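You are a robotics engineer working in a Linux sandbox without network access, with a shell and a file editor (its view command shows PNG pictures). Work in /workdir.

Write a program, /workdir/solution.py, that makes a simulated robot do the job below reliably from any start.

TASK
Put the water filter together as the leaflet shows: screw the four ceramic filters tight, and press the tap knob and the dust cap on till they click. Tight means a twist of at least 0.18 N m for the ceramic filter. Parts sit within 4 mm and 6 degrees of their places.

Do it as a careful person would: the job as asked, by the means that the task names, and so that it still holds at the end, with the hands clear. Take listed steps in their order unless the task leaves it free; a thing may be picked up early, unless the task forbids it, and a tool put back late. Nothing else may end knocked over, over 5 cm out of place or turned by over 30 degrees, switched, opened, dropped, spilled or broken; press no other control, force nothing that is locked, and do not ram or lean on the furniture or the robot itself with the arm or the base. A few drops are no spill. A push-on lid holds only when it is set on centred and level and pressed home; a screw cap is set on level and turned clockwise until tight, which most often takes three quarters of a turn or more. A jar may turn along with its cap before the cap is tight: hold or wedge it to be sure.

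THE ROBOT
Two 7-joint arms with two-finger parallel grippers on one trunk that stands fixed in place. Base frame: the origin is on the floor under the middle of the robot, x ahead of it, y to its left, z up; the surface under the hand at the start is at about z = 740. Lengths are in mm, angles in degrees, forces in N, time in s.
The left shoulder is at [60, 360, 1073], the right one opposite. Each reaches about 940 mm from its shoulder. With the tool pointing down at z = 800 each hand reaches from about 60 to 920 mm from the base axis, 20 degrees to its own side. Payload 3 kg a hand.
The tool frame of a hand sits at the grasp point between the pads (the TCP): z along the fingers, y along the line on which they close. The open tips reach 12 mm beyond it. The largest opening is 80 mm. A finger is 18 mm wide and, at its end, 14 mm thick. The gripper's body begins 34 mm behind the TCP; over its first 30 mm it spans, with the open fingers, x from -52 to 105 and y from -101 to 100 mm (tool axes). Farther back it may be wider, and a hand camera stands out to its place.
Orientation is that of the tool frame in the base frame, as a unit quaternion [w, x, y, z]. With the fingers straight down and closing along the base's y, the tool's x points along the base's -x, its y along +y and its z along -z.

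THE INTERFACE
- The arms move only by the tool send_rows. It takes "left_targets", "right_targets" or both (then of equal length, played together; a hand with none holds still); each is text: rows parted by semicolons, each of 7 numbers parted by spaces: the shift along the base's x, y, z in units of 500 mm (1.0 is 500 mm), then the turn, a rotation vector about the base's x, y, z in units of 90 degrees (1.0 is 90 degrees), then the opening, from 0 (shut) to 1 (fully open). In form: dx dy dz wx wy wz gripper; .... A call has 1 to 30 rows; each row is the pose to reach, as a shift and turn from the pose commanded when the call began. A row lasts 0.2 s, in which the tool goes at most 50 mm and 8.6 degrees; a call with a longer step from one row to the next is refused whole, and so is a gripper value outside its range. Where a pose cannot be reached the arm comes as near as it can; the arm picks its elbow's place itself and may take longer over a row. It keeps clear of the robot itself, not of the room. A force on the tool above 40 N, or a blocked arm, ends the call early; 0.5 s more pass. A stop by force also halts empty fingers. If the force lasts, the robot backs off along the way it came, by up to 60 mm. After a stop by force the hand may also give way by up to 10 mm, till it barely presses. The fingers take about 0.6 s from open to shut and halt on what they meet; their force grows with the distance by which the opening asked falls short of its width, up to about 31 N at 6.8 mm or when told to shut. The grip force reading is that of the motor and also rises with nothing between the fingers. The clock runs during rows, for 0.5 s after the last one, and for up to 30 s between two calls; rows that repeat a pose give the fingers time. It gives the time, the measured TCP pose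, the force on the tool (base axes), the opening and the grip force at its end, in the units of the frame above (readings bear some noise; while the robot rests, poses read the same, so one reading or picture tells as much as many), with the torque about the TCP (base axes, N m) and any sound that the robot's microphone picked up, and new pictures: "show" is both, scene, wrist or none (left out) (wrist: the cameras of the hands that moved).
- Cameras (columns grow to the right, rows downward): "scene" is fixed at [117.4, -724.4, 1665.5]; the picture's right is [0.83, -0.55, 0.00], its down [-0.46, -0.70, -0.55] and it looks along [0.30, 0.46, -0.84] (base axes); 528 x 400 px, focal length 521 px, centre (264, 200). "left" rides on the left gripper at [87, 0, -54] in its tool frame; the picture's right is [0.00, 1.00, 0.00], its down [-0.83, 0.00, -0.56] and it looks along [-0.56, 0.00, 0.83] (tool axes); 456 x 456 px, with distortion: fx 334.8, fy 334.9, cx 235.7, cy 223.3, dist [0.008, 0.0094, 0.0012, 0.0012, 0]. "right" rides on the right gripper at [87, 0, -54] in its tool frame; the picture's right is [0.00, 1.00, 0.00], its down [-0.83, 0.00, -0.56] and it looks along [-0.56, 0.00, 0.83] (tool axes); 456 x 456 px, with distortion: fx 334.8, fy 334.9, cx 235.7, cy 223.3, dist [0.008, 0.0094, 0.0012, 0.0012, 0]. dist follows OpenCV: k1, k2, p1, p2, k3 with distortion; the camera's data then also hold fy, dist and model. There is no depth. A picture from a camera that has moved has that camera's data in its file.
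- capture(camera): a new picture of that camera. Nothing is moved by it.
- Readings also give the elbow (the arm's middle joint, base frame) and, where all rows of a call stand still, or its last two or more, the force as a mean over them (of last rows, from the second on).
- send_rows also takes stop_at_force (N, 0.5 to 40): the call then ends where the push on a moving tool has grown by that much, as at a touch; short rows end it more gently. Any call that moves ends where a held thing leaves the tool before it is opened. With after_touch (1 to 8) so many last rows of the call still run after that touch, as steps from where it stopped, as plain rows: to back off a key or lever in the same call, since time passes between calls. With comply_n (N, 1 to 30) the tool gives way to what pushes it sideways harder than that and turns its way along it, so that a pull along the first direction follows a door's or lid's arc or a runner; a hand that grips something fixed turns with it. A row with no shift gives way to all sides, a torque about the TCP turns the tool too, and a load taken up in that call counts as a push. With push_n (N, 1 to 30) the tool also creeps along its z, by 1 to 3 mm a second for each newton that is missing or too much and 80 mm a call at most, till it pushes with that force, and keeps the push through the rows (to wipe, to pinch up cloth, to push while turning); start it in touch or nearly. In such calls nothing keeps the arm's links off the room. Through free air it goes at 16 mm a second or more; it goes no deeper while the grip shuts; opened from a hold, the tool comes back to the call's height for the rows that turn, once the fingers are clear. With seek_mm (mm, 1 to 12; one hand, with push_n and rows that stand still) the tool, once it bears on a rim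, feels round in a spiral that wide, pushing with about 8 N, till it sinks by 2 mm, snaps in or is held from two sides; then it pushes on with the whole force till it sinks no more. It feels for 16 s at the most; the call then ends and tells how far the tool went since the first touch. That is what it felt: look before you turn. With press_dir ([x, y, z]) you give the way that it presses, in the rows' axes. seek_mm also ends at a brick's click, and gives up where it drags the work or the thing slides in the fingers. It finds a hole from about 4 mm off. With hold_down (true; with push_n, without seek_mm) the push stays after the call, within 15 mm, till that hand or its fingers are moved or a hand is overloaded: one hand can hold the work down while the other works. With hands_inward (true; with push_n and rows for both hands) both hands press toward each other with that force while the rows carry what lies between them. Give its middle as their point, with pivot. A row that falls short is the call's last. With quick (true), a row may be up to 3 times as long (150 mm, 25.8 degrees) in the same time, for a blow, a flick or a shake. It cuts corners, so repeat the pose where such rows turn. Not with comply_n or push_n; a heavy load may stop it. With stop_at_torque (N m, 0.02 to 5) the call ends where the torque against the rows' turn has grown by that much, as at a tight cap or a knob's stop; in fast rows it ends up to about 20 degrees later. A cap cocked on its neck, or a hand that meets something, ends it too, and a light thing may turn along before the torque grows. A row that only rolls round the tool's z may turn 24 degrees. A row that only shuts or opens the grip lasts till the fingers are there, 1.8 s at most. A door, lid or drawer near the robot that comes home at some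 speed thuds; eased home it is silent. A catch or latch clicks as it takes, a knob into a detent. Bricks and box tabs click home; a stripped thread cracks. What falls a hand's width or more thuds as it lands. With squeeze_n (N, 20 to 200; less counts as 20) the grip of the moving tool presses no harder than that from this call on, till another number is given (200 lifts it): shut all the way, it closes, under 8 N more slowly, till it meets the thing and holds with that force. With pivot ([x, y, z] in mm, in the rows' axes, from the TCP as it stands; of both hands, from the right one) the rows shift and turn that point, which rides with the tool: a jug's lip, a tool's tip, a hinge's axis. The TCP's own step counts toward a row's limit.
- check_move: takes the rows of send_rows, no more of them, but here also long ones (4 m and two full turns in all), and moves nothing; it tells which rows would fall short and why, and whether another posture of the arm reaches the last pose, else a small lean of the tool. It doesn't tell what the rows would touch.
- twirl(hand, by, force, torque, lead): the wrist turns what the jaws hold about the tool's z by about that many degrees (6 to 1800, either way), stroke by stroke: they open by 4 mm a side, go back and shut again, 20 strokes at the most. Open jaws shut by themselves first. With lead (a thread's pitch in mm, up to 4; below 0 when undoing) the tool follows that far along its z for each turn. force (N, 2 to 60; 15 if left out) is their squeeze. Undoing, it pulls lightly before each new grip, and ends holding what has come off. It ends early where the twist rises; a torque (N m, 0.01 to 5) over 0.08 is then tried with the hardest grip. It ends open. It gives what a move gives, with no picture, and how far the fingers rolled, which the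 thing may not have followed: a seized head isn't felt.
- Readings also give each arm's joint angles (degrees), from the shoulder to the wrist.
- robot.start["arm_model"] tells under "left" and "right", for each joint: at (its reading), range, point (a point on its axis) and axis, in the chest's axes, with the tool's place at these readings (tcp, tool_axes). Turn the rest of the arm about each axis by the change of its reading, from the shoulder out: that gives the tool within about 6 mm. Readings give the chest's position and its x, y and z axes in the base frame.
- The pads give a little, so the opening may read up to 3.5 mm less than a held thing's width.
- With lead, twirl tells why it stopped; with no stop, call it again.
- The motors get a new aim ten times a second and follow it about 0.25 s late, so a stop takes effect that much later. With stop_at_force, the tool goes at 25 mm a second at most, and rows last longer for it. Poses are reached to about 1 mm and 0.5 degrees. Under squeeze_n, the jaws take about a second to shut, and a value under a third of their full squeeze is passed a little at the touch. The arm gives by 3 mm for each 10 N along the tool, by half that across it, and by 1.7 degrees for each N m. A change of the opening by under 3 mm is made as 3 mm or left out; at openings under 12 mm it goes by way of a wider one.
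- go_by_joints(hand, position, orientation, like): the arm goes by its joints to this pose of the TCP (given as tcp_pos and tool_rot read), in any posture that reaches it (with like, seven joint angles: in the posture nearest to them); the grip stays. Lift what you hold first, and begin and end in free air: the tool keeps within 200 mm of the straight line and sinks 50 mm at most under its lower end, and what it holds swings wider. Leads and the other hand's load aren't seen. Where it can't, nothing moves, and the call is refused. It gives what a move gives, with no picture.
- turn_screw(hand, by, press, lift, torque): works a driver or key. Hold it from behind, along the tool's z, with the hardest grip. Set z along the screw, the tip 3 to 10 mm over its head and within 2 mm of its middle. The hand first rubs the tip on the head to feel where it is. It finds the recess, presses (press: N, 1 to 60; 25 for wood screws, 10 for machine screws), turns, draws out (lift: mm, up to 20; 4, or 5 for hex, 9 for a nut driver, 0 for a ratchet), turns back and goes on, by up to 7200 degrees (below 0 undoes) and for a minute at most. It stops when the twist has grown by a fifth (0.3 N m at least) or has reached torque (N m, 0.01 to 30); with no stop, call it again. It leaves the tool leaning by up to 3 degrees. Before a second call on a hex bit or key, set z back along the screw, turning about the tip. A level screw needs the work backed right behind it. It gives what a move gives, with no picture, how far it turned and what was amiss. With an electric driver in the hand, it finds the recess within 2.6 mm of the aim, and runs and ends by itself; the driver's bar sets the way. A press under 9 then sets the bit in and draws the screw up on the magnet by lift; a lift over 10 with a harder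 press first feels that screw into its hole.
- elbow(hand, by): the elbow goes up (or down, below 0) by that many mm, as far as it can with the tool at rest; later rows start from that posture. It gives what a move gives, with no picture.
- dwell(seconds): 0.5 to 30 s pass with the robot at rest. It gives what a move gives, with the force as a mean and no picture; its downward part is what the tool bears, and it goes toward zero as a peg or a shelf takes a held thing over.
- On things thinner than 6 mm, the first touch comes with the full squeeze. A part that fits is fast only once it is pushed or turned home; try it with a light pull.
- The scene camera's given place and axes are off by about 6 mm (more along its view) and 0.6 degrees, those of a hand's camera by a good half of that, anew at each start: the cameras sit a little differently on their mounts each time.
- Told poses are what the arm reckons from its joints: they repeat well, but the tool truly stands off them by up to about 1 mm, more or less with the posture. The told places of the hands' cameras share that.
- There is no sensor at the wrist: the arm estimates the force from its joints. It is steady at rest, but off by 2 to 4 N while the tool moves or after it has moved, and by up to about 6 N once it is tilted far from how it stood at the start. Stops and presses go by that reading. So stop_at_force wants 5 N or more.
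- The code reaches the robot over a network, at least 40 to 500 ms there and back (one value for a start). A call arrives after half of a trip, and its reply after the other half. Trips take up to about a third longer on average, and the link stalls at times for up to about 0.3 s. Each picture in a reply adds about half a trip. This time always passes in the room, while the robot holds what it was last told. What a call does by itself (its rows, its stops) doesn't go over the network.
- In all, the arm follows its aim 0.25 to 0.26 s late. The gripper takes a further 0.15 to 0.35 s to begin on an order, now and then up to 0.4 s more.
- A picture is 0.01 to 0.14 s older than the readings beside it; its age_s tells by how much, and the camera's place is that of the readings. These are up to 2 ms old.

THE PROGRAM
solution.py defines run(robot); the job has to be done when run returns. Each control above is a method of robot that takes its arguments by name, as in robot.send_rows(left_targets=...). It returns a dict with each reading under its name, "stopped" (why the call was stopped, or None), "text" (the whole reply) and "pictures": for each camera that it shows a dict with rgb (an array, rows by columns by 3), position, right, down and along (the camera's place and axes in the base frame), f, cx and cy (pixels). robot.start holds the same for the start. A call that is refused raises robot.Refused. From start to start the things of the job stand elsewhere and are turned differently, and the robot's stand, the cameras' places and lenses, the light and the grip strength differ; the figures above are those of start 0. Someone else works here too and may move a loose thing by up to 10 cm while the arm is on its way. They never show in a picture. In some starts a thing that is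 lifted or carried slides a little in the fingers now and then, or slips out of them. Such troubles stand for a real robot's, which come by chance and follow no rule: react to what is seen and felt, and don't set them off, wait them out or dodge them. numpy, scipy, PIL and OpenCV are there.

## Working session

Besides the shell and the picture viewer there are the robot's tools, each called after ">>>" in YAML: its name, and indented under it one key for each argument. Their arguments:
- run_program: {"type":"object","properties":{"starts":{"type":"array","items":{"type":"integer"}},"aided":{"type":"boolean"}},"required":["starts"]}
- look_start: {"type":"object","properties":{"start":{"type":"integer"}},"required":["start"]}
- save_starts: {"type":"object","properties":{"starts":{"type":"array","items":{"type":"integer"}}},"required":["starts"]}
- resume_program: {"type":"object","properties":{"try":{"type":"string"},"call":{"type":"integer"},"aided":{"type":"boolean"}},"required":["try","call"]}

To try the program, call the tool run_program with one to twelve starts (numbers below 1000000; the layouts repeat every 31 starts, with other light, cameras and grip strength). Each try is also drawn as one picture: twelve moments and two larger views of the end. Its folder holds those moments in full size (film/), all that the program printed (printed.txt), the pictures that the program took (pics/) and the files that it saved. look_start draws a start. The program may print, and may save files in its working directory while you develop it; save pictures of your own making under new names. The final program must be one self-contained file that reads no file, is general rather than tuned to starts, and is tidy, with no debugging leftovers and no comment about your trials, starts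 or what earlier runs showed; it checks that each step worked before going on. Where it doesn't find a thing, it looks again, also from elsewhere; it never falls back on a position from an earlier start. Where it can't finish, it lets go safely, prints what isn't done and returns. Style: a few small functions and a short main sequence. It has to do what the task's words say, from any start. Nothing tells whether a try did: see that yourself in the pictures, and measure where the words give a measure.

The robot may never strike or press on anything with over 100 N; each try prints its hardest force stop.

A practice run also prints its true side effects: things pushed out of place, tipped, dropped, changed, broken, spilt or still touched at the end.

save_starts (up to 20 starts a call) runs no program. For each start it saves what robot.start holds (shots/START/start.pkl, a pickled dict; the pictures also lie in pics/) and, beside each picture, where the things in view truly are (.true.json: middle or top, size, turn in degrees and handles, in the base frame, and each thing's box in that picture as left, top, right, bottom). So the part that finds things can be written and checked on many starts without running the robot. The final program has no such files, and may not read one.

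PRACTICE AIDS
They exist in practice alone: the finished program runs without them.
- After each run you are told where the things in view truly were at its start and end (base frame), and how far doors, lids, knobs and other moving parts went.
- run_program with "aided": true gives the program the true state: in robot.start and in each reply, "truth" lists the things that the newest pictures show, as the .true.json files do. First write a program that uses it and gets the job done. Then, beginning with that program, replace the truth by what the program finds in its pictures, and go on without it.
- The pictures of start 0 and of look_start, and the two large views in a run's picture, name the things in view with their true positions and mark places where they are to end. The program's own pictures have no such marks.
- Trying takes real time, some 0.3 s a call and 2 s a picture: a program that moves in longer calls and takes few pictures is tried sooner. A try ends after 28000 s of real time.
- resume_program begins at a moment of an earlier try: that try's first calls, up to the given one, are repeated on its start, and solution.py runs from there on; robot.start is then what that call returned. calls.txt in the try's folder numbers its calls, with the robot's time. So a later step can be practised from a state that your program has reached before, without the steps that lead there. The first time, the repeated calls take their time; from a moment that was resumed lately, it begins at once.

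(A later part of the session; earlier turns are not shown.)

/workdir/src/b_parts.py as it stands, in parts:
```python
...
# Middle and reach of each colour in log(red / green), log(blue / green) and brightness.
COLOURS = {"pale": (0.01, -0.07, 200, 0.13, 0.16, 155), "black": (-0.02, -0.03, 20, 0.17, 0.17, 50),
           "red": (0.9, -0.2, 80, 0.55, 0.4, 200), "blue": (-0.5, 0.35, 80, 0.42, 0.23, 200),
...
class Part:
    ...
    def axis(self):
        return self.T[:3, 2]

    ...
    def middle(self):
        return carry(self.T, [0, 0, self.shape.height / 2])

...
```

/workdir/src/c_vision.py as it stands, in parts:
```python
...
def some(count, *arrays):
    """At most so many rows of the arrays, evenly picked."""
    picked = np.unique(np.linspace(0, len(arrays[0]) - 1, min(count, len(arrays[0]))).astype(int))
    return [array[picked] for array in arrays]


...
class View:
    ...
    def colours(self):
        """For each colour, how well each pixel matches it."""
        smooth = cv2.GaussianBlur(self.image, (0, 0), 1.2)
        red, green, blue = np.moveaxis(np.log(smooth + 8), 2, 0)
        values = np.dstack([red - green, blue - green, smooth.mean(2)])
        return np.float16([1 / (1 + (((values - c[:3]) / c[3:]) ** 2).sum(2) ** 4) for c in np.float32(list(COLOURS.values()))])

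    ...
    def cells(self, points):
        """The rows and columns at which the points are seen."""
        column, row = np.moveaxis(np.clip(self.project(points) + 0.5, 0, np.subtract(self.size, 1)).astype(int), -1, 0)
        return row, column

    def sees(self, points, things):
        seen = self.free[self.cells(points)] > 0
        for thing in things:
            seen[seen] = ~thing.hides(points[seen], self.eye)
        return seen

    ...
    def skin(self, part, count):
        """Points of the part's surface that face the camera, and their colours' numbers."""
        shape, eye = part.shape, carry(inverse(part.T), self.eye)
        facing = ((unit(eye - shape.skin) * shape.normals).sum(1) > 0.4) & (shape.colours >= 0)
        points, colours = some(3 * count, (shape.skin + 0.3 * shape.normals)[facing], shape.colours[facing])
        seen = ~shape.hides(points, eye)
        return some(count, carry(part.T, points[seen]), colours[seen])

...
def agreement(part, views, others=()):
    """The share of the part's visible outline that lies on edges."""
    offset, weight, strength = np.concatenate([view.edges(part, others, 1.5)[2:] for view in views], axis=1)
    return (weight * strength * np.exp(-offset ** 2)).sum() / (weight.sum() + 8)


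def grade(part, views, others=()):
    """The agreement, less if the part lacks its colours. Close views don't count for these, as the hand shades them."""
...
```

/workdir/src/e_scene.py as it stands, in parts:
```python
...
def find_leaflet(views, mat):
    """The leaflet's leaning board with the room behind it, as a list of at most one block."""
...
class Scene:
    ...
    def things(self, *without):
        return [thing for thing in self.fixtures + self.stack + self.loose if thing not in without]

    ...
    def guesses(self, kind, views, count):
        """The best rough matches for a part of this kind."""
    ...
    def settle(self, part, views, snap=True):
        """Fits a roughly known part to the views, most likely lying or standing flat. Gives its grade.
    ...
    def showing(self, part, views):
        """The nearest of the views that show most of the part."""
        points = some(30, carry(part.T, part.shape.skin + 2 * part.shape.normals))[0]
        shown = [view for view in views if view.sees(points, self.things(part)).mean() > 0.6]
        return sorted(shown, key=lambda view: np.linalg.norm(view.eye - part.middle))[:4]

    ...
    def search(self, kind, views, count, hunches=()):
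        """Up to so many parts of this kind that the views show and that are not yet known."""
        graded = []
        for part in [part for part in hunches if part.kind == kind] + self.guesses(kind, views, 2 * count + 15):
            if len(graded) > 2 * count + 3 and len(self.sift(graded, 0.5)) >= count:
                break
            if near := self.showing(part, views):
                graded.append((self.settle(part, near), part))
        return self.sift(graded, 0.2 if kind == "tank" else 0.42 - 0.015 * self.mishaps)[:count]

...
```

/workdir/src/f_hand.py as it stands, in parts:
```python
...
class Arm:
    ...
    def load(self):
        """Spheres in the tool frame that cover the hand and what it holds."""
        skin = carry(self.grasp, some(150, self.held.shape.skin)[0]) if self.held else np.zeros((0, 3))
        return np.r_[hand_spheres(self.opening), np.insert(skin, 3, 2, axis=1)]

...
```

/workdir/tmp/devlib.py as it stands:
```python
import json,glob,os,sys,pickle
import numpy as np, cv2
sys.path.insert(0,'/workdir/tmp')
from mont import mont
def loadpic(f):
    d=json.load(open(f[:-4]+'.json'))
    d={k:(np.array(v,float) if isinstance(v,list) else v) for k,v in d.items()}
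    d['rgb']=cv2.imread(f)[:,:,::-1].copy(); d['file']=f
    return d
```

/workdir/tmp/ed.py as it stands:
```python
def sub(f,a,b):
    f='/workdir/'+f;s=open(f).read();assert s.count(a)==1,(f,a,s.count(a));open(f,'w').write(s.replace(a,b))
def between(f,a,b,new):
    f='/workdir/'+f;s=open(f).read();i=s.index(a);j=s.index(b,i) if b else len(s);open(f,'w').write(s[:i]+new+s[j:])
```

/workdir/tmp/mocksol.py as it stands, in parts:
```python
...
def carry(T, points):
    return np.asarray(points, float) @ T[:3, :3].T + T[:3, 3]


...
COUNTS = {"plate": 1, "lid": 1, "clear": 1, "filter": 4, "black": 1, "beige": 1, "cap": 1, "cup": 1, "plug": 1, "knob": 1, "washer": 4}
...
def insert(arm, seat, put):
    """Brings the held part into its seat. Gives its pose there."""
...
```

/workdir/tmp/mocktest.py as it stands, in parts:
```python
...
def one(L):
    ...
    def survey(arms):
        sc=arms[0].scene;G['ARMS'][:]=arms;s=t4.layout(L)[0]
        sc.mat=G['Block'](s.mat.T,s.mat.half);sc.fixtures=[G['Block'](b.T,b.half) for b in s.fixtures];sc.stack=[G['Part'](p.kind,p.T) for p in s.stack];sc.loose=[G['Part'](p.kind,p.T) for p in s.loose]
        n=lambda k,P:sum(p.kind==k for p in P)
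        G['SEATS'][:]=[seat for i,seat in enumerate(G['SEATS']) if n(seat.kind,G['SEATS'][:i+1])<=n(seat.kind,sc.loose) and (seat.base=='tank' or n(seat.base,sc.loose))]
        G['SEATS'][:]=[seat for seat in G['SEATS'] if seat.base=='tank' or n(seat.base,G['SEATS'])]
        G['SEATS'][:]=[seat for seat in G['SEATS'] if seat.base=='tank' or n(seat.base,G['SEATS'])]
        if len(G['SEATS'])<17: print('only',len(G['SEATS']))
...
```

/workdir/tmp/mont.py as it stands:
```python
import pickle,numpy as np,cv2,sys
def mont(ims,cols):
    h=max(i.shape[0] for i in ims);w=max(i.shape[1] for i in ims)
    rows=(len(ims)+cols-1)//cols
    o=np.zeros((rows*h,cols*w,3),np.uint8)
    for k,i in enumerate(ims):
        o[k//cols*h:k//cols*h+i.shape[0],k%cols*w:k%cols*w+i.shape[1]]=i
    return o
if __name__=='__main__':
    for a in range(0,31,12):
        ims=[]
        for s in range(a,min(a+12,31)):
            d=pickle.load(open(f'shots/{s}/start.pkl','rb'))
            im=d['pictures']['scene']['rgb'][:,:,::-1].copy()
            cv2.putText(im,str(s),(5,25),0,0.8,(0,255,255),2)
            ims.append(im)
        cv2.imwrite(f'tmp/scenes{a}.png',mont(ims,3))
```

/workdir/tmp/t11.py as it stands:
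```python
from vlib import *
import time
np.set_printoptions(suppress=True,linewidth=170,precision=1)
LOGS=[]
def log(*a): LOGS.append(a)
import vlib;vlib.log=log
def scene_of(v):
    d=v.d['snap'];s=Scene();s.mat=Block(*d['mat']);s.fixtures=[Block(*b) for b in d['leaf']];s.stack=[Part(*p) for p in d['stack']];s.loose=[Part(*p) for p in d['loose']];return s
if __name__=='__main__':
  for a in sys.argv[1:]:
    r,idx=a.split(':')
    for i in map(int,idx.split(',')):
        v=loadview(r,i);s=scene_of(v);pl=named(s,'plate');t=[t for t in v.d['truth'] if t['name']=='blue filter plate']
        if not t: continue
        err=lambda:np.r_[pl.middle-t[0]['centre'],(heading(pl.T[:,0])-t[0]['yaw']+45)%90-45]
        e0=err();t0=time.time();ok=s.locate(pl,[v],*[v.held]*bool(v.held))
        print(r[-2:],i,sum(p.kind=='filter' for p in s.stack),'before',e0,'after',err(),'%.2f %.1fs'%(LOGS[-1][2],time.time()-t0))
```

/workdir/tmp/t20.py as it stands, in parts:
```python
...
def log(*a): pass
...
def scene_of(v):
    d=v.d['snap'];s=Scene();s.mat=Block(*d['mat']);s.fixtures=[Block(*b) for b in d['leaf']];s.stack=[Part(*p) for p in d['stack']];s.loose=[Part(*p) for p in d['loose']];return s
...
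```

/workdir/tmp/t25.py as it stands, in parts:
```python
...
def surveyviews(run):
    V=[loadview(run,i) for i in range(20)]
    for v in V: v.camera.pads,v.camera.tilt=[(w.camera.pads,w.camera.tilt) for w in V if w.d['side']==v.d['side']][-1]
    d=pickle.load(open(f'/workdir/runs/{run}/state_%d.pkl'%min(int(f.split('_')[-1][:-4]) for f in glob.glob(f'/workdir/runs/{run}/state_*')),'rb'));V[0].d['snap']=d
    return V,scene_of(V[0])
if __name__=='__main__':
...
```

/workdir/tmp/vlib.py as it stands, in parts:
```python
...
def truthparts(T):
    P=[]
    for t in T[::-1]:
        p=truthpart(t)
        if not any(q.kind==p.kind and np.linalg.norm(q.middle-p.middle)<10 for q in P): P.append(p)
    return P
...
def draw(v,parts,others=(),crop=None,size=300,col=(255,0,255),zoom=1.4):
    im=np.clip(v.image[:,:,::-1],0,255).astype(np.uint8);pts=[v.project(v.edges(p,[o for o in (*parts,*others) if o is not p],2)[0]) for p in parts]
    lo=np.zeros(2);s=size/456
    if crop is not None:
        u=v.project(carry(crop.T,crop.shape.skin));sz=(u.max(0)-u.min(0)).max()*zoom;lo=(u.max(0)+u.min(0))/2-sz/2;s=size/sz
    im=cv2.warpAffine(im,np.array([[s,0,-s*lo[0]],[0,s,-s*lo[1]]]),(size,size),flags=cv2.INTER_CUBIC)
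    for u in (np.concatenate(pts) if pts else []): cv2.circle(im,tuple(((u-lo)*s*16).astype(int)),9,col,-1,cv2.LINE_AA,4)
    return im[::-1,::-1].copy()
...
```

```bash
cd /workdir; export OMP_NUM_THREADS=1 OPENBLAS_NUM_THREADS=1; sed -i 's/    for t in T\[::-1\]:/    for t in [t for t in T[::-1] if t["name"] in NAMES]:/' tmp/vlib.py
cat > tmp/t29.py <<'E'
from t25 import *
import vlib
for run in sys.argv[1:]:
    V,s=surveyviews(run);s.fixtures=find_leaflet(V,s.mat);s.loose=[];t0=time.time()
    T=truthparts([t for v in V for t in v.d['truth'] or []]);out=[]
    for kind,count in COUNTS.items():
        F=s.search(kind,V,count);s.loose+=F
        errs=[min([np.linalg.norm(t.middle-p.middle) for t in T if t.kind==kind]+[999]) for p in F]
        if len(F)<count or max(errs)>4: out.append('%s %d/%d(true %d) %s'%(kind,len(F),count,sum(t.kind==kind for t in T),[(p.middle.round().tolist(),round(e)) for p,e in zip(F,errs) if e>4]))
    print(run[-2:],' | '.join(out),'%.0fs'%(time.time()-t0),flush=True)
E
cd tmp; (python t29.py 028_start49 028_start50 028_start60 028_start92 022_start62 022_start64 > o1.txt 2>&1 &  python t29.py 022_start66 022_start67 022_start68 022_start69 025_start40 > o2.txt 2>&1; wait); cat o1.txt o2.txt
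```

```text
49 filter 4/4(true 3) [([483.0, -329.0, 768.0], 69)] | cap 1/1(true 0) [([659.0, -455.0, 756.0], 999)] 129s
50 filter 4/4(true 3) [([558.0, -491.0, 762.0], 220)] | cap 1/1(true 0) [([287.0, -399.0, 759.0], 999)] 100s
60  102s
92 filter 4/4(true 4) [([744.0, -455.0, 759.0], 4), ([499.0, -179.0, 768.0], 4)] | black 0/1(true 1) [] | beige 1/1(true 1) [([476.0, -269.0, 789.0], 4)] | washer 4/4(true 4) [([764.0, -197.0, 753.0], 4)] 76s
62 filter 4/4(true 3) [([441.0, -506.0, 759.0], 241)] | cap 1/1(true 0) [([372.0, -488.0, 750.0], 999)] 73s
64 cap 1/1(true 0) [([355.0, -240.0, 759.0], 999)] 77s
66 filter 4/4(true 4) [([511.0, -101.0, 763.0], 5)] | cap 1/1(true 0) [([504.0, -243.0, 759.0], 999)] | cup 1/1(true 1) [([250.0, 179.0, 766.0], 4)] 108s
67 filter 4/4(true 4) [([330.0, -546.0, 754.0], 5)] 90s
68 filter 4/4(true 3) [([583.0, -328.0, 766.0], 77), ([573.0, -251.0, 768.0], 4)] | cap 1/1(true 0) [([274.0, -370.0, 759.0], 999)] | washer 4/4(true 4) [([470.0, -478.0, 744.0], 4)] 71s
69 filter 4/4(true 3) [([596.0, -414.0, 765.0], 301)] | cap 1/1(true 0) [([352.0, -349.0, 759.0], 999)] 104s
40 cap 1/1(true 0) [([475.0, -372.0, 759.0], 999)] 74s
```

```bash
cd /workdir/tmp; export OMP_NUM_THREADS=1 OPENBLAS_NUM_THREADS=1; python - <<'E'
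from t25 import *
V,s=surveyviews('028_start92');s.fixtures=find_leaflet(V,s.mat);s.loose=[]
T=truthparts([t for v in V for t in v.d['truth'] or []])
print([(t.kind,t.middle.round(1).tolist()) for t in T if t.kind in('black','beige','tank')],s.stack[0].middle)
ims=[]
for p in s.guesses('black',V,5):
    near=s.showing(p,V)
    if near:
        sc=s.settle(p,near);print(p.middle.round(1),p.axis.round(2),round(sc,2),round(agreement(p,near,s.things()),2),[round(grade(p,[v],s.things()),2) for v in near],[V.index(v) for v in near])
        if not ims: ims=[draw(v,[p],crop=p,size=300,zoom=2) for v in near]
cv2.imwrite('a.png',np.hstack(ims))
E
```

```text
[('beige', [480.0, -269.0, 789.0]), ('black', [708.0, -158.0, 789.0]), ('tank', [679.0, 24.3, 819.0])] [678.4  25.1 818. ]
[ 528.6 -384.2  789. ] [-0.  0.  1.] 0.26 0.26 [np.float64(0.24), np.float64(0.21), np.float64(0.24), np.float64(0.31)] [8, 7, 9, 0]
[ 706.7 -157.4  789. ] [0. 0. 1.] 0.31 0.44 [np.float64(0.43), np.float64(0.17), np.float64(0.42), np.float64(0.11)] [18, 15, 10, 8]
[ 515.7 -402.   759.9] [-0.7 -0.7 -0. ] 0.23 0.23 [np.float64(0.17), np.float64(0.24), np.float64(0.21), np.float64(0.21)] [8, 7, 9, 0]
[906.9 671.7 759.9] [ 0.8  0.6 -0. ] 0.24 0.26 [np.float64(0.24)] [2]
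[720.7  -8.  817.9] [ 0.9 -0.5  0. ] 0.08 0.15 [np.float64(0.05), np.float64(0.07), np.float64(0.11), np.float64(0.08)] [14, 18, 15, 11]
```

View /workdir/tmp/a.png

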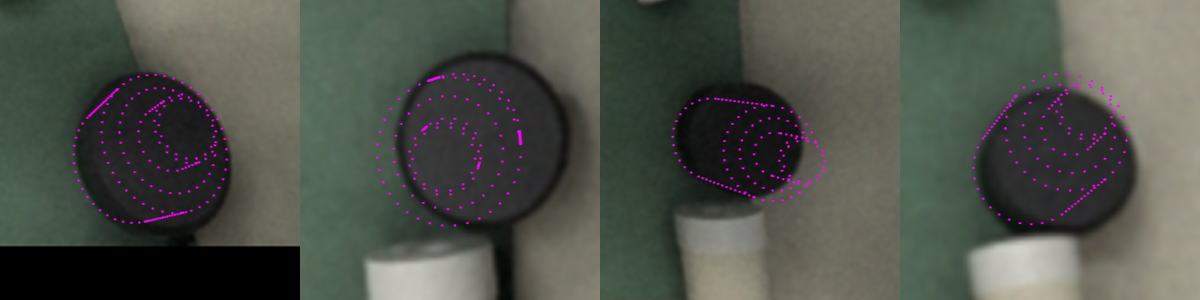

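```bash
cd /workdir/tmp; export OMP_NUM_THREADS=1 OPENBLAS_NUM_THREADS=1; python - <<'E'
from t25 import *
V,s=surveyviews('028_start92');s.fixtures=find_leaflet(V,s.mat);s.loose=[]
T=truthparts([t for v in V for t in v.d['truth'] or []])
ims=[]
for kind in('black','beige'):
  p=[t for t in T if t.kind==kind][0]
  pts=some(30, carry(p.T, p.shape.skin + 2 * p.shape.normals))[0]
  for i,v in enumerate(V):
    if v.sees(pts,s.things()).mean()>.6:
        im=draw(v,[p],crop=p,size=220,zoom=1.7);cv2.putText(im,'%d%s %.2f %d'%(i,v.d['side'][0],agreement(p,[v]),np.linalg.norm(v.eye-p.middle)),(5,16),0,.5,(0,255,255),1);ims.append(im)
ims+=[0*ims[0]]*(-len(ims)%7)
cv2.imwrite('a.png',np.vstack([np.hstack(ims[i:i+7]) for i in range(0,len(ims),7)]))
E
```

```text
(no output)
```

View /workdir/tmp/a.png

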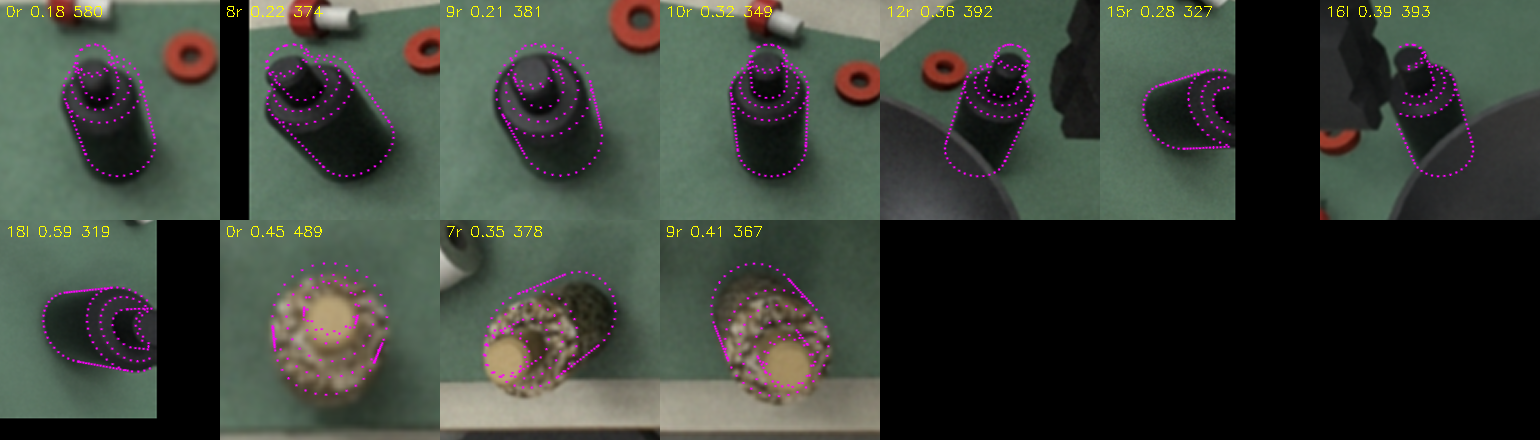

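```bash
cd /workdir/tmp; export OMP_NUM_THREADS=1 OPENBLAS_NUM_THREADS=1; python - <<'E'
from ed import *
sub('tmp/t25.py',"    return V,scene_of(V[0])","    for v in V: v.camera.pads,v.camera.tilt=d['arms'][v.d['side']]['pads'],d['arms'][v.d['side']]['tilt']\n    return V,scene_of(V[0])")
sub('tmp/t29.py',"        if len(F)<count or","        sc=[round(float(grade(p,s.showing(p,V),s.things(p))),2) for p in F];lo.append(min(sc+[1]))\n        if len(F)<count or")
sub('tmp/t29.py',"out=[]","out=[];lo=[]")
sub('tmp/t29.py',"print(run[-2:],","print(run[-2:],lo,")
E
(python t29.py 028_start49 028_start50 028_start60 028_start92 022_start62 022_start64 > o1.txt 2>&1 &  python t29.py 022_start66 022_start67 022_start68 022_start69 025_start40 > o2.txt 2>&1; wait); cat o1.txt o2.txt
```

```text
49 [0.65, 0.73, 0.54, 0.65, 0.72, 0.68, 0.52, 0.56, 0.75, 0.67, 0.64] filter 4/4(true 3) [([484.0, -328.0, 768.0], 69)] | cap 1/1(true 0) [([660.0, -454.0, 756.0], 999)] 52s
50 [0.71, 0.84, 0.68, 0.46, 0.77, 0.66, 0.83, 0.74, 0.75, 0.7, 0.66] filter 4/4(true 3) [([558.0, -490.0, 762.0], 220)] | cap 1/1(true 0) [([287.0, -398.0, 759.0], 999)] 67s
60 [0.69, 0.74, 0.57, 0.48, 0.61, 0.53, 0.65, 0.56, 0.76, 0.72, 0.46]  63s
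92 [0.72, 0.7, 0.57, 0.59, 1, 0.63, 0.79, 0.65, 0.61, 0.61, 0.69] black 0/1(true 1) [] 85s
62 [0.74, 0.79, 0.63, 0.59, 0.75, 0.73, 0.74, 0.74, 0.64, 0.64, 0.75] filter 4/4(true 3) [([441.0, -505.0, 759.0], 241)] | cap 1/1(true 0) [([373.0, -488.0, 750.0], 999)] 60s
64 [0.69, 0.71, 0.59, 0.6, 0.67, 0.66, 0.79, 0.72, 0.83, 0.74, 0.67] cap 1/1(true 0) [([355.0, -241.0, 759.0], 999)] 77s
66 [0.68, 0.84, 0.55, 0.51, 0.62, 0.58, 0.77, 0.75, 0.67, 0.47, 0.62] cap 1/1(true 0) [([507.0, -243.0, 759.0], 999)] 52s
67 [0.46, 0.81, 0.51, 0.36, 0.7, 0.64, 0.61, 0.68, 0.7, 0.74, 0.76]  58s
68 [0.78, 0.89, 0.62, 0.62, 0.61, 0.54, 0.79, 0.77, 0.74, 0.73, 0.77] filter 4/4(true 3) [([584.0, -327.0, 768.0], 77)] | cap 1/1(true 0) [([276.0, -370.0, 759.0], 999)] 59s
69 [0.69, 0.77, 0.54, 0.53, 0.57, 0.61, 0.81, 0.74, 0.81, 0.67, 0.63] filter 3/4(true 3) [([596.0, -415.0, 765.0], 302)] | cap 1/1(true 0) [([352.0, -349.0, 759.0], 999)] 71s
40 [0.68, 0.74, 0.62, 0.51, 0.72, 0.58, 0.78, 0.71, 0.8, 0.72, 0.58] cap 1/1(true 0) [([475.0, -373.0, 759.0], 999)] 65s
```

```bash
cd /workdir/tmp; export OMP_NUM_THREADS=1 OPENBLAS_NUM_THREADS=1; python - <<'E'
from t25 import *
ims=[]
for run,kind in(('028_start92','black'),('022_start69','filter')):
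  V,s=surveyviews(run);s.fixtures=find_leaflet(V,s.mat);s.loose=[]
  T=truthparts([t for v in V for t in v.d['truth'] or []])
  print([t.middle.round().tolist() for t in T if t.kind==kind])
  for r,p in enumerate(s.guesses(kind,V,17 if kind=='black' else 23)):
    near=s.showing(p,V)
    if near:
        sc=s.settle(p,near)
        if sc>.3:
            print(r,p.middle.round(1),p.axis.round(2),round(sc,2),round(agreement(p,near,s.things()),2),[round(float(grade(p,[v],s.things())),2) for v in near],[V.index(v) for v in near])
            if sc<.5: ims+=[draw(v,[p],crop=p,size=200,zoom=1.7) for v in near]+[np.zeros((200,200,3),np.uint8)]*(4-len(near))
ims+=[0*ims[0]]*(-len(ims)%8)
cv2.imwrite('a.png',np.vstack([np.hstack(ims[i:i+8]) for i in range(0,len(ims),8)]))
E
```

```text
[[708.0, -158.0, 789.0]]
0 [ 707.  -156.4  789. ] [-0. -0.  1.] 0.39 0.56 [0.29, 0.25, 0.43, 0.33] [18, 15, 10, 8]
5 [871.9 656.4 759.9] [-0.9 -0.5 -0. ] 0.31 0.31 [0.31] [2]
7 [902.3 672.7 759.9] [-0.9 -0.4 -0. ] 0.32 0.33 [0.32] [2]
11 [889.8 655.1 780. ] [-0. -0.  1.] 0.31 0.37 [0.31] [2]
15 [ 343.8 -562.4  759.9] [ 0. -1.  0.] 0.34 0.34 [0.34] [0]
[[689.0, -91.0, 767.0], [575.0, -114.0, 767.0], [386.0, -39.0, 767.0]]
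0 [ 573.8 -114.6  767.7] [ 1.   0.3 -0. ] 0.55 0.53 [0.43, 0.52, 0.44, 0.62] [13, 14, 18, 15]
1 [ 595.7 -415.3  765.1] [-0.7 -0.7 -0. ] 0.75 0.75 [0.72, 0.72, 0.71, 0.6] [8, 10, 7, 9]
2 [385.3 -39.5 766.3] [ 0.8  0.5 -0. ] 0.73 0.73 [0.67, 0.68, 0.64, 0.72] [11, 19, 6, 9]
3 [ 596.3 -412.3  767.9] [0.7 0.7 0. ] 0.4 0.4 [0.39, 0.41, 0.33, 0.32] [8, 10, 7, 9]
4 [382.8 -41.2 767.8] [-0.8 -0.5  0. ] 0.35 0.35 [0.37, 0.26, 0.37, 0.26] [11, 19, 6, 9]
8 [ 723.1 -356.4  758.9] [-0.  1.  0.] 0.32 0.33 [0.28, 0.34, 0.31, 0.29] [8, 10, 9, 7]
10 [ 722.8 -371.6  758.9] [-0. -1. -0.] 0.33 0.33 [0.31, 0.3, 0.32, 0.31] [8, 10, 7, 9]
11 [689.8 -92.2 763.8] [1.  0.1 0. ] 0.4 0.46 [0.61, 0.28, 0.42, 0.4] [13, 18, 15, 19]
```

View /workdir/tmp/a.png

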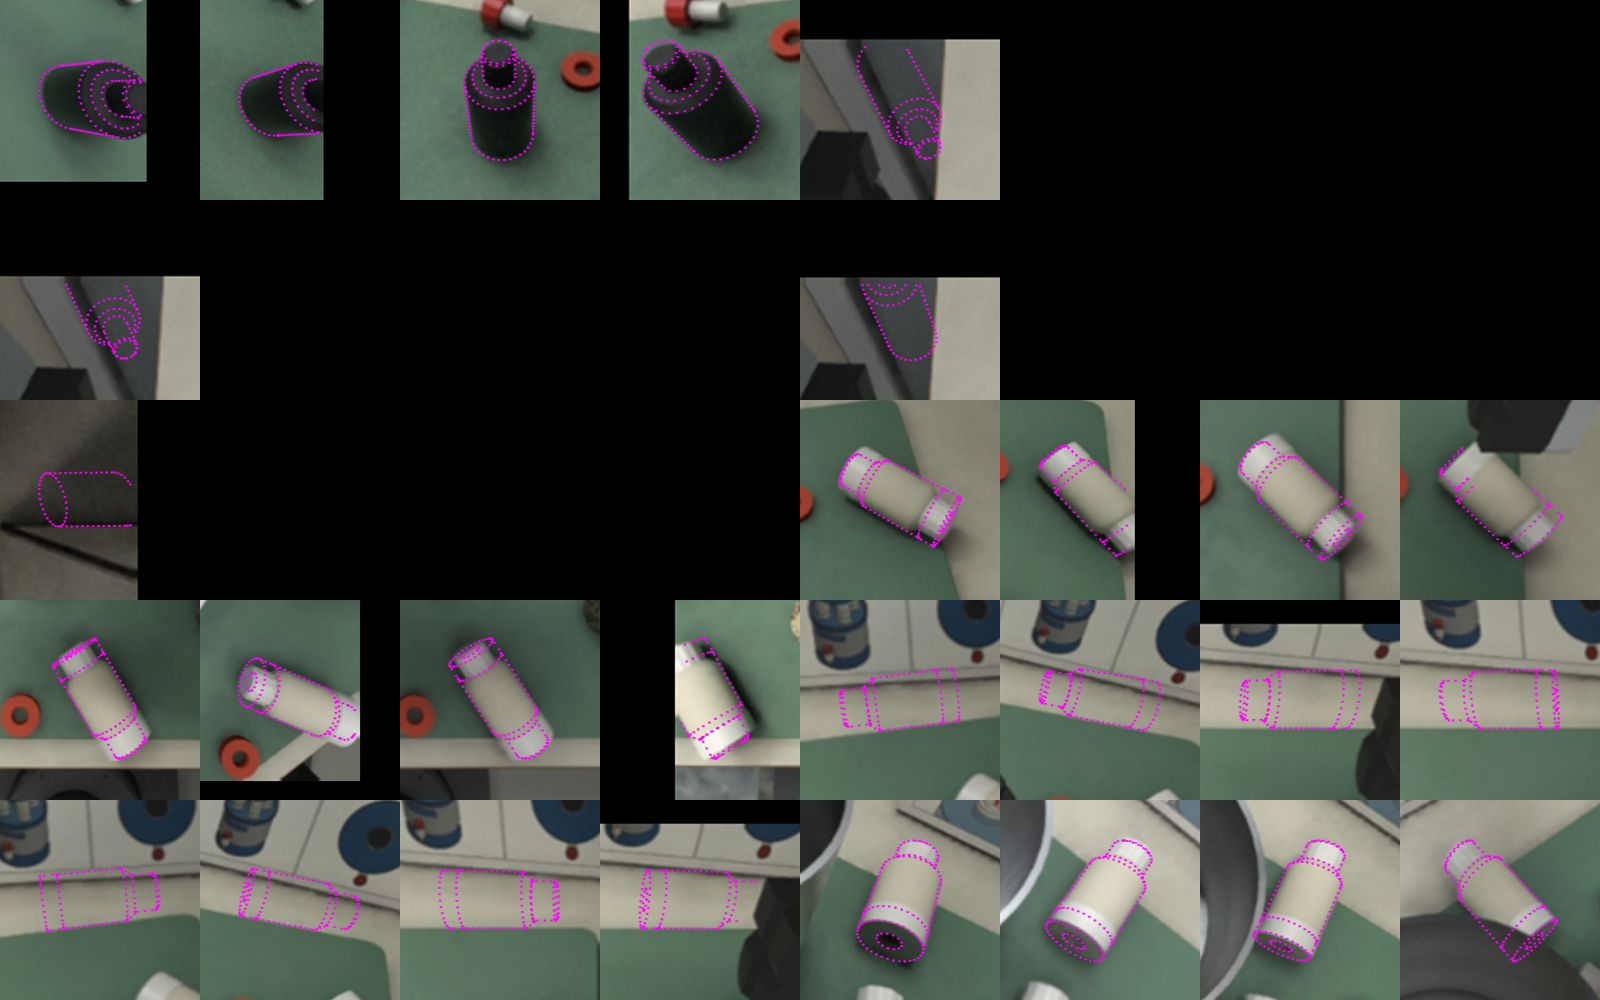

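```bash
cd /workdir/tmp; export OMP_NUM_THREADS=1 OPENBLAS_NUM_THREADS=1; python - <<'E'
from t25 import *
for run in open('surveys.txt').read().split():
  V,s=surveyviews(run)
  out=[]
  for p in [p for p in s.loose if p.kind in('black','cap')]:
    vals=[]
    for v in s.showing(p,V):
        pts,c=v.skin(p,60);pts=pts[v.sees(pts,s.things(p))]
        sm=cv2.GaussianBlur(v.image,(0,0),1.2)[v.cells(pts)];l=np.log(sm+8)
        vals.append(np.c_[l[:,0]-l[:,1],l[:,2]-l[:,1],sm.mean(1)])
    if vals: out.append(p.kind+' '+str(np.percentile(np.concatenate(vals),[15,50,85],axis=0).T.round(2).tolist()))
  v=V[8];m=cv2.GaussianBlur(v.image,(0,0),1.2)[(v.colours[-1]>.5)];l=np.log(m+8)
  print(run[-2:],*out,'mat',np.percentile(l[:,0]-l[:,1],[50,95]).round(2),np.percentile(m.mean(1),[2,50]).round())
E
```

```text
49 black [[-0.13, -0.02, -0.01], [-0.14, -0.05, -0.01], [22.08, 29.04, 52.37]] cap [[-0.05, -0.01, 0.01], [-0.11, -0.03, -0.01], [24.12, 27.52, 37.83]] mat [-0.2 -0.1] [34. 94.]
50 black [[-0.09, -0.03, -0.01], [-0.06, -0.02, -0.0], [23.05, 30.95, 54.43]] cap [[-0.09, -0.03, -0.02], [-0.06, -0.02, -0.0], [25.46, 31.05, 45.72]] mat [-0.2 -0.2] [51. 99.]
60 black [[-0.11, -0.02, -0.0], [-0.08, -0.01, 0.01], [29.1, 42.38, 54.25]] cap [[-0.11, -0.02, -0.01], [-0.1, -0.01, 0.01], [30.47, 36.87, 69.88]] mat [-0.2 -0.2] [46. 93.]
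92 black [[-0.24, -0.18, -0.02], [-0.18, -0.11, 0.01], [16.42, 26.39, 44.78]] cap [[-0.03, -0.01, 0.01], [-0.06, -0.0, 0.02], [20.57, 36.98, 50.28]] mat [-0.2 -0.2] [31. 98.]
62 black [[-0.08, -0.03, -0.01], [-0.05, -0.01, -0.0], [25.2, 32.02, 46.14]] cap [[-0.05, -0.03, -0.01], [-0.06, -0.01, 0.01], [20.5, 24.29, 30.99]] mat [-0.2 -0.2] [50. 93.]
64 black [[-0.19, -0.03, -0.0], [-0.11, -0.02, 0.0], [17.74, 38.96, 53.43]] cap [[-0.07, -0.01, 0.01], [-0.08, -0.02, -0.0], [32.43, 40.68, 64.59]] mat [-0.2 -0.2] [50. 94.]
66 black [[-0.02, -0.0, 0.01], [-0.1, -0.04, -0.01], [24.35, 29.2, 41.16]] cap [[-0.1, -0.02, -0.01], [-0.1, -0.01, 0.0], [34.82, 59.18, 71.7]] mat [-0.2 -0.2] [54. 97.]
67 black [[-0.13, -0.03, -0.01], [-0.09, -0.02, 0.0], [22.35, 32.79, 44.45]] cap [[-0.11, -0.02, -0.01], [-0.07, 0.0, 0.01], [38.89, 51.88, 78.44]] mat [-0.2 -0.2] [ 70. 121.]
68 black [[-0.14, -0.03, -0.0], [-0.11, -0.03, -0.01], [17.88, 28.58, 45.4]] cap [[-0.02, -0.0, 0.01], [-0.08, -0.02, -0.01], [26.34, 34.51, 45.7]] mat [-0.2 -0.2] [57. 98.]
69 black [[-0.23, -0.1, -0.02], [-0.17, -0.07, 0.0], [18.78, 30.33, 55.24]] cap [[-0.03, -0.01, -0.0], [-0.04, -0.01, -0.0], [38.44, 43.52, 63.46]] mat [-0.2 -0.2] [44. 97.]
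40 black [[-0.04, -0.03, -0.01], [-0.1, -0.03, -0.0], [24.09, 31.53, 42.39]] cap [[-0.04, -0.03, -0.02], [-0.06, -0.01, 0.0], [30.51, 41.65, 60.04]] mat [-0.2 -0.2] [ 42. 104.]
```

```bash
cd /workdir; export OMP_NUM_THREADS=1 OPENBLAS_NUM_THREADS=1; python - <<'E'
import sys;sys.path.insert(0,'tmp')
from ed import *
sub('src/b_parts.py','"black": (-0.02, -0.03, 20, 0.17, 0.17, 50)','"black": (-0.05, -0.04, 15, 0.2, 0.18, 58)')
sub('src/e_scene.py','0.42 - 0.015 * self.mishaps','0.35')
E
cat > mkclean.sh <<'E'
#!/bin/sh
cd /workdir && cat src/[a-z]_*.py | grep -v -E '^\s*(if best: )?log\(|^\s*before = part\.T$' > solution.py && python -m py_compile solution.py && ! grep -n '[^.]\blog(' solution.py
E
chmod +x mkclean.sh; ./mkclean.sh; python -m pyflakes solution.py 2>&1 | head; wc solution.py; ./mk.sh; cp solution.py tmp/mocksol.py; rm -f tmp/cache3_*; cd tmp; (python t29.py 028_start49 028_start50 028_start60 028_start92 022_start67 > o1.txt 2>&1 &  python mocktest.py 30 0 8 12 18 > o2.txt 2>&1; wait); cat o1.txt o2.txt; for L in 30 0 8 12 18; do grep -a "knob" /tmp/mk/$L/log.txt | grep -a "plan" | cut -c1-120; done
```

```text
71:# Middle and reach of each colour in log(red / green), log(blue / green) and brightness.
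python3.13: No module named pyflakes
 1596 10655 84703 solution.py
49 [0.65, 0.73, 0.54, 0.65, 0.72, 0.68, 0.52, 0.56, 0.75, 0.67, 0.64] filter 4/4(true 3) [([484.0, -328.0, 768.0], 69)] | cap 1/1(true 0) [([660.0, -454.0, 756.0], 999)] 69s
50 [0.71, 0.84, 0.68, 0.46, 0.77, 0.66, 0.83, 0.74, 0.75, 0.7, 0.66] filter 4/4(true 3) [([558.0, -490.0, 762.0], 220)] | cap 1/1(true 0) [([287.0, -398.0, 759.0], 999)] 86s
60 [0.69, 0.74, 0.57, 0.48, 0.61, 0.53, 0.65, 0.56, 0.76, 0.72, 0.46]  70s
92 [0.72, 0.7, 0.57, 0.59, 0.5, 0.63, 0.79, 0.65, 0.61, 0.61, 0.69]  83s
67 [0.46, 0.81, 0.51, 0.36, 0.7, 0.64, 0.76, 0.68, 0.7, 0.74, 0.76]  73s
only 15
Trouble: the knob could not be gripped where it was
Trouble: the knob could not be gripped where it was
Trouble: the knob could not be gripped where it was
Trouble: the knob could not be gripped where it was
Trouble: the knob could not be gripped where it was
Trouble: the knob could not be gripped where it was
Trouble: the knob could not be gripped where it was
Trouble: the knob could not be gripped where it was
Not done: too much trouble with one step; not mounted: knob, beige, black, plate, washer, washer, washer, washer, filter, filter, filter, clear, lid, cup, plug
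layout 30 209 calls 106 s
only 12
The water filter is put together.
layout 0 326 calls 95 s
only 15
The water filter is put together.
layout 8 331 calls 93 s
only 15
   mock: unreachable right [ 253. -269.  782.] [[-47.  12.  62. 168. -23.  33.  19.]]
   mock: unreachable right [ 240. -273.  755.] [[-38.  21.  46. 168. -41.  30.  31.]]
   mock: unreachable right [ 240. -273.  755.] [[-39.  21.  47. 168. -42.  31.  32.]]
   mock: unreachable right [ 240. -273.  800.] [[-77.  24.  85. 168. -41.  43.  32.]]
   mock: unreachable left [620. 190. 805.] [[ 11.  93.  17.  12.  -1. 143.  19.]]
   mock: unreachable left [620. 190. 805.] [[  5.  82.  20.  31.  -2. 129.  20.]]
The water filter is put together.
layout 12 351 calls 99 s
only 15
Trouble: the filter could not be gripped where it was
Trouble: the filter could not be gripped where it was
Trouble: the filter could not be gripped where it was
Trouble: the filter could not be gripped where it was
Trouble: the filter could not be gripped where it was
Trouble: the filter could not be gripped where it was
Trouble: the filter could not be gripped where it was
Trouble: the filter could not be gripped where it was
Not done: too much trouble with one step; not mounted: filter, clear, lid, cup, plug
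layout 18 341 calls 154 s
   2 plan knob [ 395. -144.  762.] 23.07 7.47 right 90.0 [ 20.   3.  12. 155.  -2.  22.  -5.]
   8 plan knob [ 560. -170.  762.] 24.98 9.98 right 72.0 [ 16.  31.  13. 107. -19.  63. -53.]
   2 plan knob [264. -94. 762.] 9.07 6.82 right 64.0 [  34.   11.   23.  141.  -12.   55. -183.]
   2 plan knob [ 250. -270.  753.] 29.75 13.92 right 116.0 [-89.  19. 104. 166. -25.  49.  22.]
   7 plan knob [ 500. -250.  762.] 6.02 2.63 right 90.0 [  5.   7.   8. 148.  -2.  25. -45.]
   2 plan knob [ 538. -204.  762.] 8.95 5.58 right 90.0 [  2.  15.  14. 137.  -7.  29. -82.]
```

```bash
cd /workdir/tmp; export OMP_NUM_THREADS=1 OPENBLAS_NUM_THREADS=1; head -8 /tmp/mk/30/log.txt | cut -c1-200; python - <<'E'
from ed import *
sub('tmp/mocktest.py',"        n=lambda k,P","        if os.environ.get('SNAP'): G['restore'](pickle.load(open(os.environ['SNAP'],'rb')),arms)\n        n=lambda k,P")
E
SNAP=/workdir/runs/028_start92/state_53.pkl python mocktest.py 30; grep -a -E "plan|put" /tmp/mk/30/log.txt | head -12 | cut -c1-130
```

```text
   3 shove knob [ 799. -136.  753.] 37.47 right [806. -97. 763.] [ 794. -146.  763.]
   5 TROUBLE the knob could not be gripped where it was
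  12 shove knob [ 799. -136.  753.] 37.87 right [806. -97. 763.] [ 794. -146.  763.]
  13 TROUBLE the knob could not be gripped where it was
  21 shove knob [ 799. -136.  753.] 38.12 right [806. -97. 763.] [ 794. -146.  763.]
  22 TROUBLE the knob could not be gripped where it was
  37 shove knob [ 799. -136.  753.] 41.2 right [806. -97. 763.] [ 794. -146.  763.]
  38 TROUBLE the knob could not be gripped where it was
The water filter is put together.
layout 30 417 calls 85 s
   2 plan knob [ 798. -135.  762.] 23.02 7.29 right 90.0 [   6.   49.   16.   83.  -27.   42. -132.]
   4 put 16.12 False [ 592. -115.  762.] [ 18.  30.   5. 119.  -4.  31.  -4.]
   8 plan knob [ 600. -130.  762.] 31.95 2.06 right 90.0 [ 19.  25.   3. 119.  -2.  36. -97.]
   9 put 30.13 False [557. 110. 762.] [ 40.  40.   6. 100.  -6.  40.  49.]
  12 plan knob [540. 110. 762.] 6.24 3.22 left 72.0 [ 56.  16. -27. 145. -21.   6.  52.]
  13 put 3.05 True [750.  92. 812.] [ 0. 59. 10. 68. 63. 81. 54.]
  15 plan beige [ 479. -268.  789.] 2.32 1.08 right 0.0 [ 11.  -4.   2. 151.   0.  34.  -9.]
  16 put 1.04 True [657.  49. 798.] [ 28.  36.   8.  79.  -5.  65. -12.]
  18 plan black [ 707. -156.  789.] 1.29 0.56 right 0.0 [ 13.  32.   5.  96.  -3.  52. -28.]
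  19 put 0.8 True [700.   2. 798.] [ 24.  39.   7.  75.  -5.  67. -29.]
  21 plan plate [716. 250. 767.] 2.08 1.05 left 0.0 [  9.  34.   1. 101.  -1.  44.  -7.]
  23 put 0.59 True [678.  25. 881.] [ 28.  34.  -0.  87.   0.  59. -36.]
```

>>> run_program:
  starts: [111,93,105,101,114]
  aided: true

```text
start 111: the program ran to its end; ended at 1455 s after 781 calls; force stops 0; side effects: none; picture: runs/029_start111/film.png
truly, at the start (base frame, mm): steel filter tank middle [455.0, 0.0, 819.0], turned -104.0 degrees; black cartridge middle [552.0, -362.0, 789.0], turned -103.0 degrees; beige cartridge middle [531.0, -427.0, 789.0], turned 90.0 degrees; blue filter plate middle [700.0, 141.0, 769.0], turned 79.0 degrees; red rubber washer middle [357.0, -295.0, 753.0], turned 68.0 degrees; red rubber washer middle [558.0, -529.0, 744.0], turned 53.0 degrees; red rubber washer middle [627.0, -203.0, 753.0], turned -149.0 degrees; red rubber washer middle [347.0, -235.0, 752.0], turned 93.0 degrees; clear upper tank middle [706.0, 448.0, 795.0], turned -113.0 degrees; blue filter lid middle [439.0, 427.0, 762.0], turned 151.0 degrees; white filler cup middle [435.0, 147.0, 762.0], turned 96.0 degrees; yellow felt plug middle [645.0, 270.0, 766.0], turned -32.0 degrees; red tap knob middle [538.0, -204.0, 762.0], turned 104.0 degrees; ceramic filter middle [671.0, -128.0, 767.0], turned -52.0 degrees; ceramic filter middle [472.0, -256.0, 767.0], turned -86.0 degrees; ceramic filter middle [415.0, -334.0, 767.0], turned -47.0 degrees
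truly, at the end (base frame, mm): steel filter tank middle [456.0, 1.0, 819.0], turned -106.0 degrees; blue filter plate middle [472.0, -4.0, 902.0], turned 74.0 degrees; clear upper tank middle [473.0, -5.0, 942.0], turned 176.0 degrees; blue filter lid middle [473.0, -5.0, 997.0], turned 90.0 degrees; white filler cup middle [472.0, -4.0, 1010.0], turned 81.0 degrees; yellow felt plug middle [471.0, -3.0, 1018.0], turned -50.0 degrees; red tap knob middle [378.0, 23.0, 831.0], turned 160.0 degrees; ceramic filter middle [452.0, 33.0, 941.0], turned -127.0 degrees; ceramic filter middle [435.0, -25.0, 941.0], turned -159.0 degrees; ceramic filter middle [493.0, -41.0, 941.0], turned -2.0 degrees; ceramic filter middle [510.0, 16.0, 941.0], turned -83.0 degrees; black dust cap middle [472.0, -4.0, 1034.0], turned 177.0 degrees
The water filter is put together.

start 93: the program ran to its end; ended at 1621 s after 878 calls; force stops 1, the hardest at 40 N; side effects: none; picture: runs/029_start93/film.png
truly, at the start (base frame, mm): steel filter tank middle [494.0, -3.0, 819.0], turned 177.0 degrees; black cartridge middle [347.0, -359.0, 789.0], turned -133.0 degrees; beige cartridge middle [284.0, -508.0, 780.0], turned -43.0 degrees; blue filter plate middle [608.0, 206.0, 769.0], turned 173.0 degrees; red rubber washer middle [279.0, -107.0, 753.0], turned -49.0 degrees; red rubber washer middle [264.0, -275.0, 753.0], turned 127.0 degrees; red rubber washer middle [577.0, -510.0, 744.0], turned 150.0 degrees; red rubber washer middle [519.0, -411.0, 753.0], turned 33.0 degrees; clear upper tank middle [536.0, 460.0, 798.0], turned -21.0 degrees; white filler cup middle [276.0, -1.0, 762.0], turned -149.0 degrees; yellow felt plug middle [313.0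, 189.0, 766.0], turned -174.0 degrees; red tap knob middle [395.0, -144.0, 762.0], turned -141.0 degrees; ceramic filter middle [354.0, -72.0, 767.0], turned 125.0 degrees; ceramic filter middle [382.0, -232.0, 767.0], turned 24.0 degrees; ceramic filter middle [527.0, -281.0, 767.0], turned -124.0 degrees; ceramic filter middle [441.0, -507.0, 758.0], turned -131.0 degrees
truly, at the end (base frame, mm): blue filter lid middle [489.0, -17.0, 997.0], turned 39.0 degrees; white filler cup middle [488.0, -16.0, 1010.0], turned -158.0 degrees; yellow felt plug middle [487.0, -17.0, 1018.0], turned 109.0 degrees
Trouble: the beige does not sit as it should
Trouble: the lid slipped
The water filter is put together.

start 105: the program ran to its end; ended at 1775 s after 804 calls; force stops 1, the hardest at 40 N; side effects: none; picture: runs/029_start105/film.png
truly, at the start (base frame, mm): steel filter tank middle [525.0, 15.0, 819.0], turned -177.0 degrees; black cartridge middle [276.0, -27.0, 789.0], turned -139.0 degrees; beige cartridge middle [406.0, -384.0, 789.0], turned 177.0 degrees; blue filter plate middle [518.0, 210.0, 769.0], turned -90.0 degrees; red rubber washer middle [440.0, -316.0, 753.0], turned -73.0 degrees; red rubber washer middle [593.0, -233.0, 753.0], turned 169.0 degrees; red rubber washer middle [569.0, -371.0, 753.0], turned -166.0 degrees; red rubber washer middle [473.0, -397.0, 753.0], turned 104.0 degrees; clear upper tank middle [569.0, 402.0, 798.0], turned -69.0 degrees; blue filter lid middle [342.0, 310.0, 762.0], turned -90.0 degrees; white filler cup middle [323.0, 93.0, 762.0], turned -147.0 degrees; yellow felt plug middle [311.0, 475.0, 766.0], turned 77.0 degrees; red tap knob middle [250.0, -270.0,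 762.0], turned 110.0 degrees; ceramic filter middle [501.0, -139.0, 767.0], turned -30.0 degrees; ceramic filter middle [372.0, -307.0, 767.0], turned -100.0 degrees; ceramic filter middle [399.0, -169.0, 767.0], turned 149.0 degrees
truly, at the end (base frame, mm): steel filter tank middle [526.0, 16.0, 819.0], turned -178.0 degrees; blue filter plate middle [528.0, -1.0, 902.0], turned -88.0 degrees; clear upper tank middle [527.0, -2.0, 942.0], turned -127.0 degrees; blue filter lid middle [527.0, -3.0, 997.0], turned -118.0 degrees; white filler cup middle [526.0, -2.0, 1010.0], turned 154.0 degrees; yellow felt plug middle [526.0, -1.0, 1018.0], turned -87.0 degrees; ceramic filter middle [497.0, 28.0, 941.0], turned -131.0 degrees; ceramic filter middle [499.0, -32.0, 941.0], turned -117.0 degrees; ceramic filter middle [559.0, -30.0, 941.0], turned 3.0 degrees; ceramic filter middle [557.0, 30.0, 941.0], turned -90.0 degrees; black dust cap middle [526.0, -2.0, 1034.0], turned -69.0 degrees
Trouble: the knob is not where it was
The water filter is put together.

start 101: the program ran to its end; ended at 1705 s after 907 calls; force stops 1, the hardest at 40 N; side effects: none; picture: runs/029_start101/film.png
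truly, at the start (base frame, mm): steel filter tank middle [481.0, 0.0, 819.0], turned 177.0 degrees; black cartridge middle [383.0, -174.0, 789.0], turned -157.0 degrees; beige cartridge middle [263.0, -4.0, 789.0], turned -130.0 degrees; blue filter plate middle [518.0, 210.0, 769.0], turned -90.0 degrees; red rubber washer middle [613.0, 86.0, 752.0], turned 90.0 degrees; red rubber washer middle [254.0, -315.0, 753.0], turned -113.0 degrees; red rubber washer middle [345.0, -252.0, 753.0], turned -4.0 degrees; red rubber washer middle [486.0, -289.0, 753.0], turned 12.0 degrees; clear upper tank middle [548.0, 415.0, 798.0], turned -114.0 degrees; blue filter lid middle [342.0, 310.0, 762.0], turned -90.0 degrees; white filler cup middle [374.0, 187.0, 762.0], turned 176.0 degrees; yellow felt plug middle [338.0, 521.0, 757.0], turned -77.0 degrees; red tap knob middle [264.0, -94.0, 762.0], turned -21.0 degrees; ceramic filter middle [381.0, -317.0, 767.0], turned -81.0 degrees; ceramic filter middle [417.0, -443.0, 767.0], turned 5.0 degrees; ceramic filter middle [426.0, -234.0, 768.0], turned 177.0 degrees
truly, at the end (base frame, mm): blue filter lid middle [479.0, -12.0, 997.0], turned -156.0 degrees; white filler cup middle [478.0, -13.0, 1010.0], turned 156.0 degrees; yellow felt plug middle [479.0, -12.0, 1018.0], turned -150.0 degrees
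Trouble: the knob is not in the hand as it should be
Trouble: the filter is not where it was
Trouble: the lid is not where it was
Trouble: the fingers did not get hold of the plug
Trouble: the fingers did not get hold of the plug
The water filter is put together.

start 114: the program ran to its end; ended at 1971 s after 931 calls; force stops 2, the hardest at 40 N; side effects: none; picture: runs/029_start114/film.png
truly, at the start (base frame, mm): steel filter tank middle [474.0, -103.0, 819.0], turned -90.0 degrees; black cartridge middle [303.0, -15.0, 789.0], turned -156.0 degrees; beige cartridge middle [260.0, -542.0, 789.0], turned 118.0 degrees; blue filter plate middle [520.0, 87.0, 769.0], turned -90.0 degrees; red rubber washer middle [372.0, -256.0, 753.0], turned -142.0 degrees; red rubber washer middle [557.0, -593.0, 744.0], turned 16.0 degrees; red rubber washer middle [275.0, -372.0, 753.0], turned -164.0 degrees; red rubber washer middle [274.0, -453.0, 753.0], turned -76.0 degrees; clear upper tank middle [609.0, 306.0, 796.0], turned -159.0 degrees; blue filter lid middle [344.0, 187.0, 762.0], turned -90.0 degrees; white filler cup middle [261.0, -128.0, 762.0], turned 140.0 degrees; yellow felt plug middle [368.0, 17.0, 766.0], turned -91.0 degrees; red tap knob middle [383.0, -416.0, 762.0], turned 162.0 degrees; ceramic filter middle [468.0, -412.0, 767.0], turned 50.0 degrees; ceramic filter middle [296.0, -259.0, 767.0], turned 83.0 degrees; ceramic filter middle [559.0, -241.0, 767.0], turned 96.0 degrees
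truly, at the end (base frame, mm): steel filter tank middle [475.0, -106.0, 819.0], turned -92.0 degrees; blue filter plate middle [493.0, -107.0, 902.0], turned -91.0 degrees; clear upper tank middle [495.0, -107.0, 942.0], turned 112.0 degrees; blue filter lid middle [496.0, -108.0, 997.0], turned 163.0 degrees; white filler cup middle [496.0, -108.0, 1010.0], turned 170.0 degrees; yellow felt plug middle [496.0, -109.0, 1018.0], turned -95.0 degrees; red tap knob middle [395.0, -103.0, 831.0], turned 163.0 degrees; ceramic filter middle [463.0, -136.0, 941.0], turned 20.0 degrees; black dust cap middle [496.0, -108.0, 1034.0], turned -7.0 degrees
Trouble: the beige does not sit as it should
Trouble: the filter slipped
Trouble: the filter is not where it was
The water filter is put together.
```

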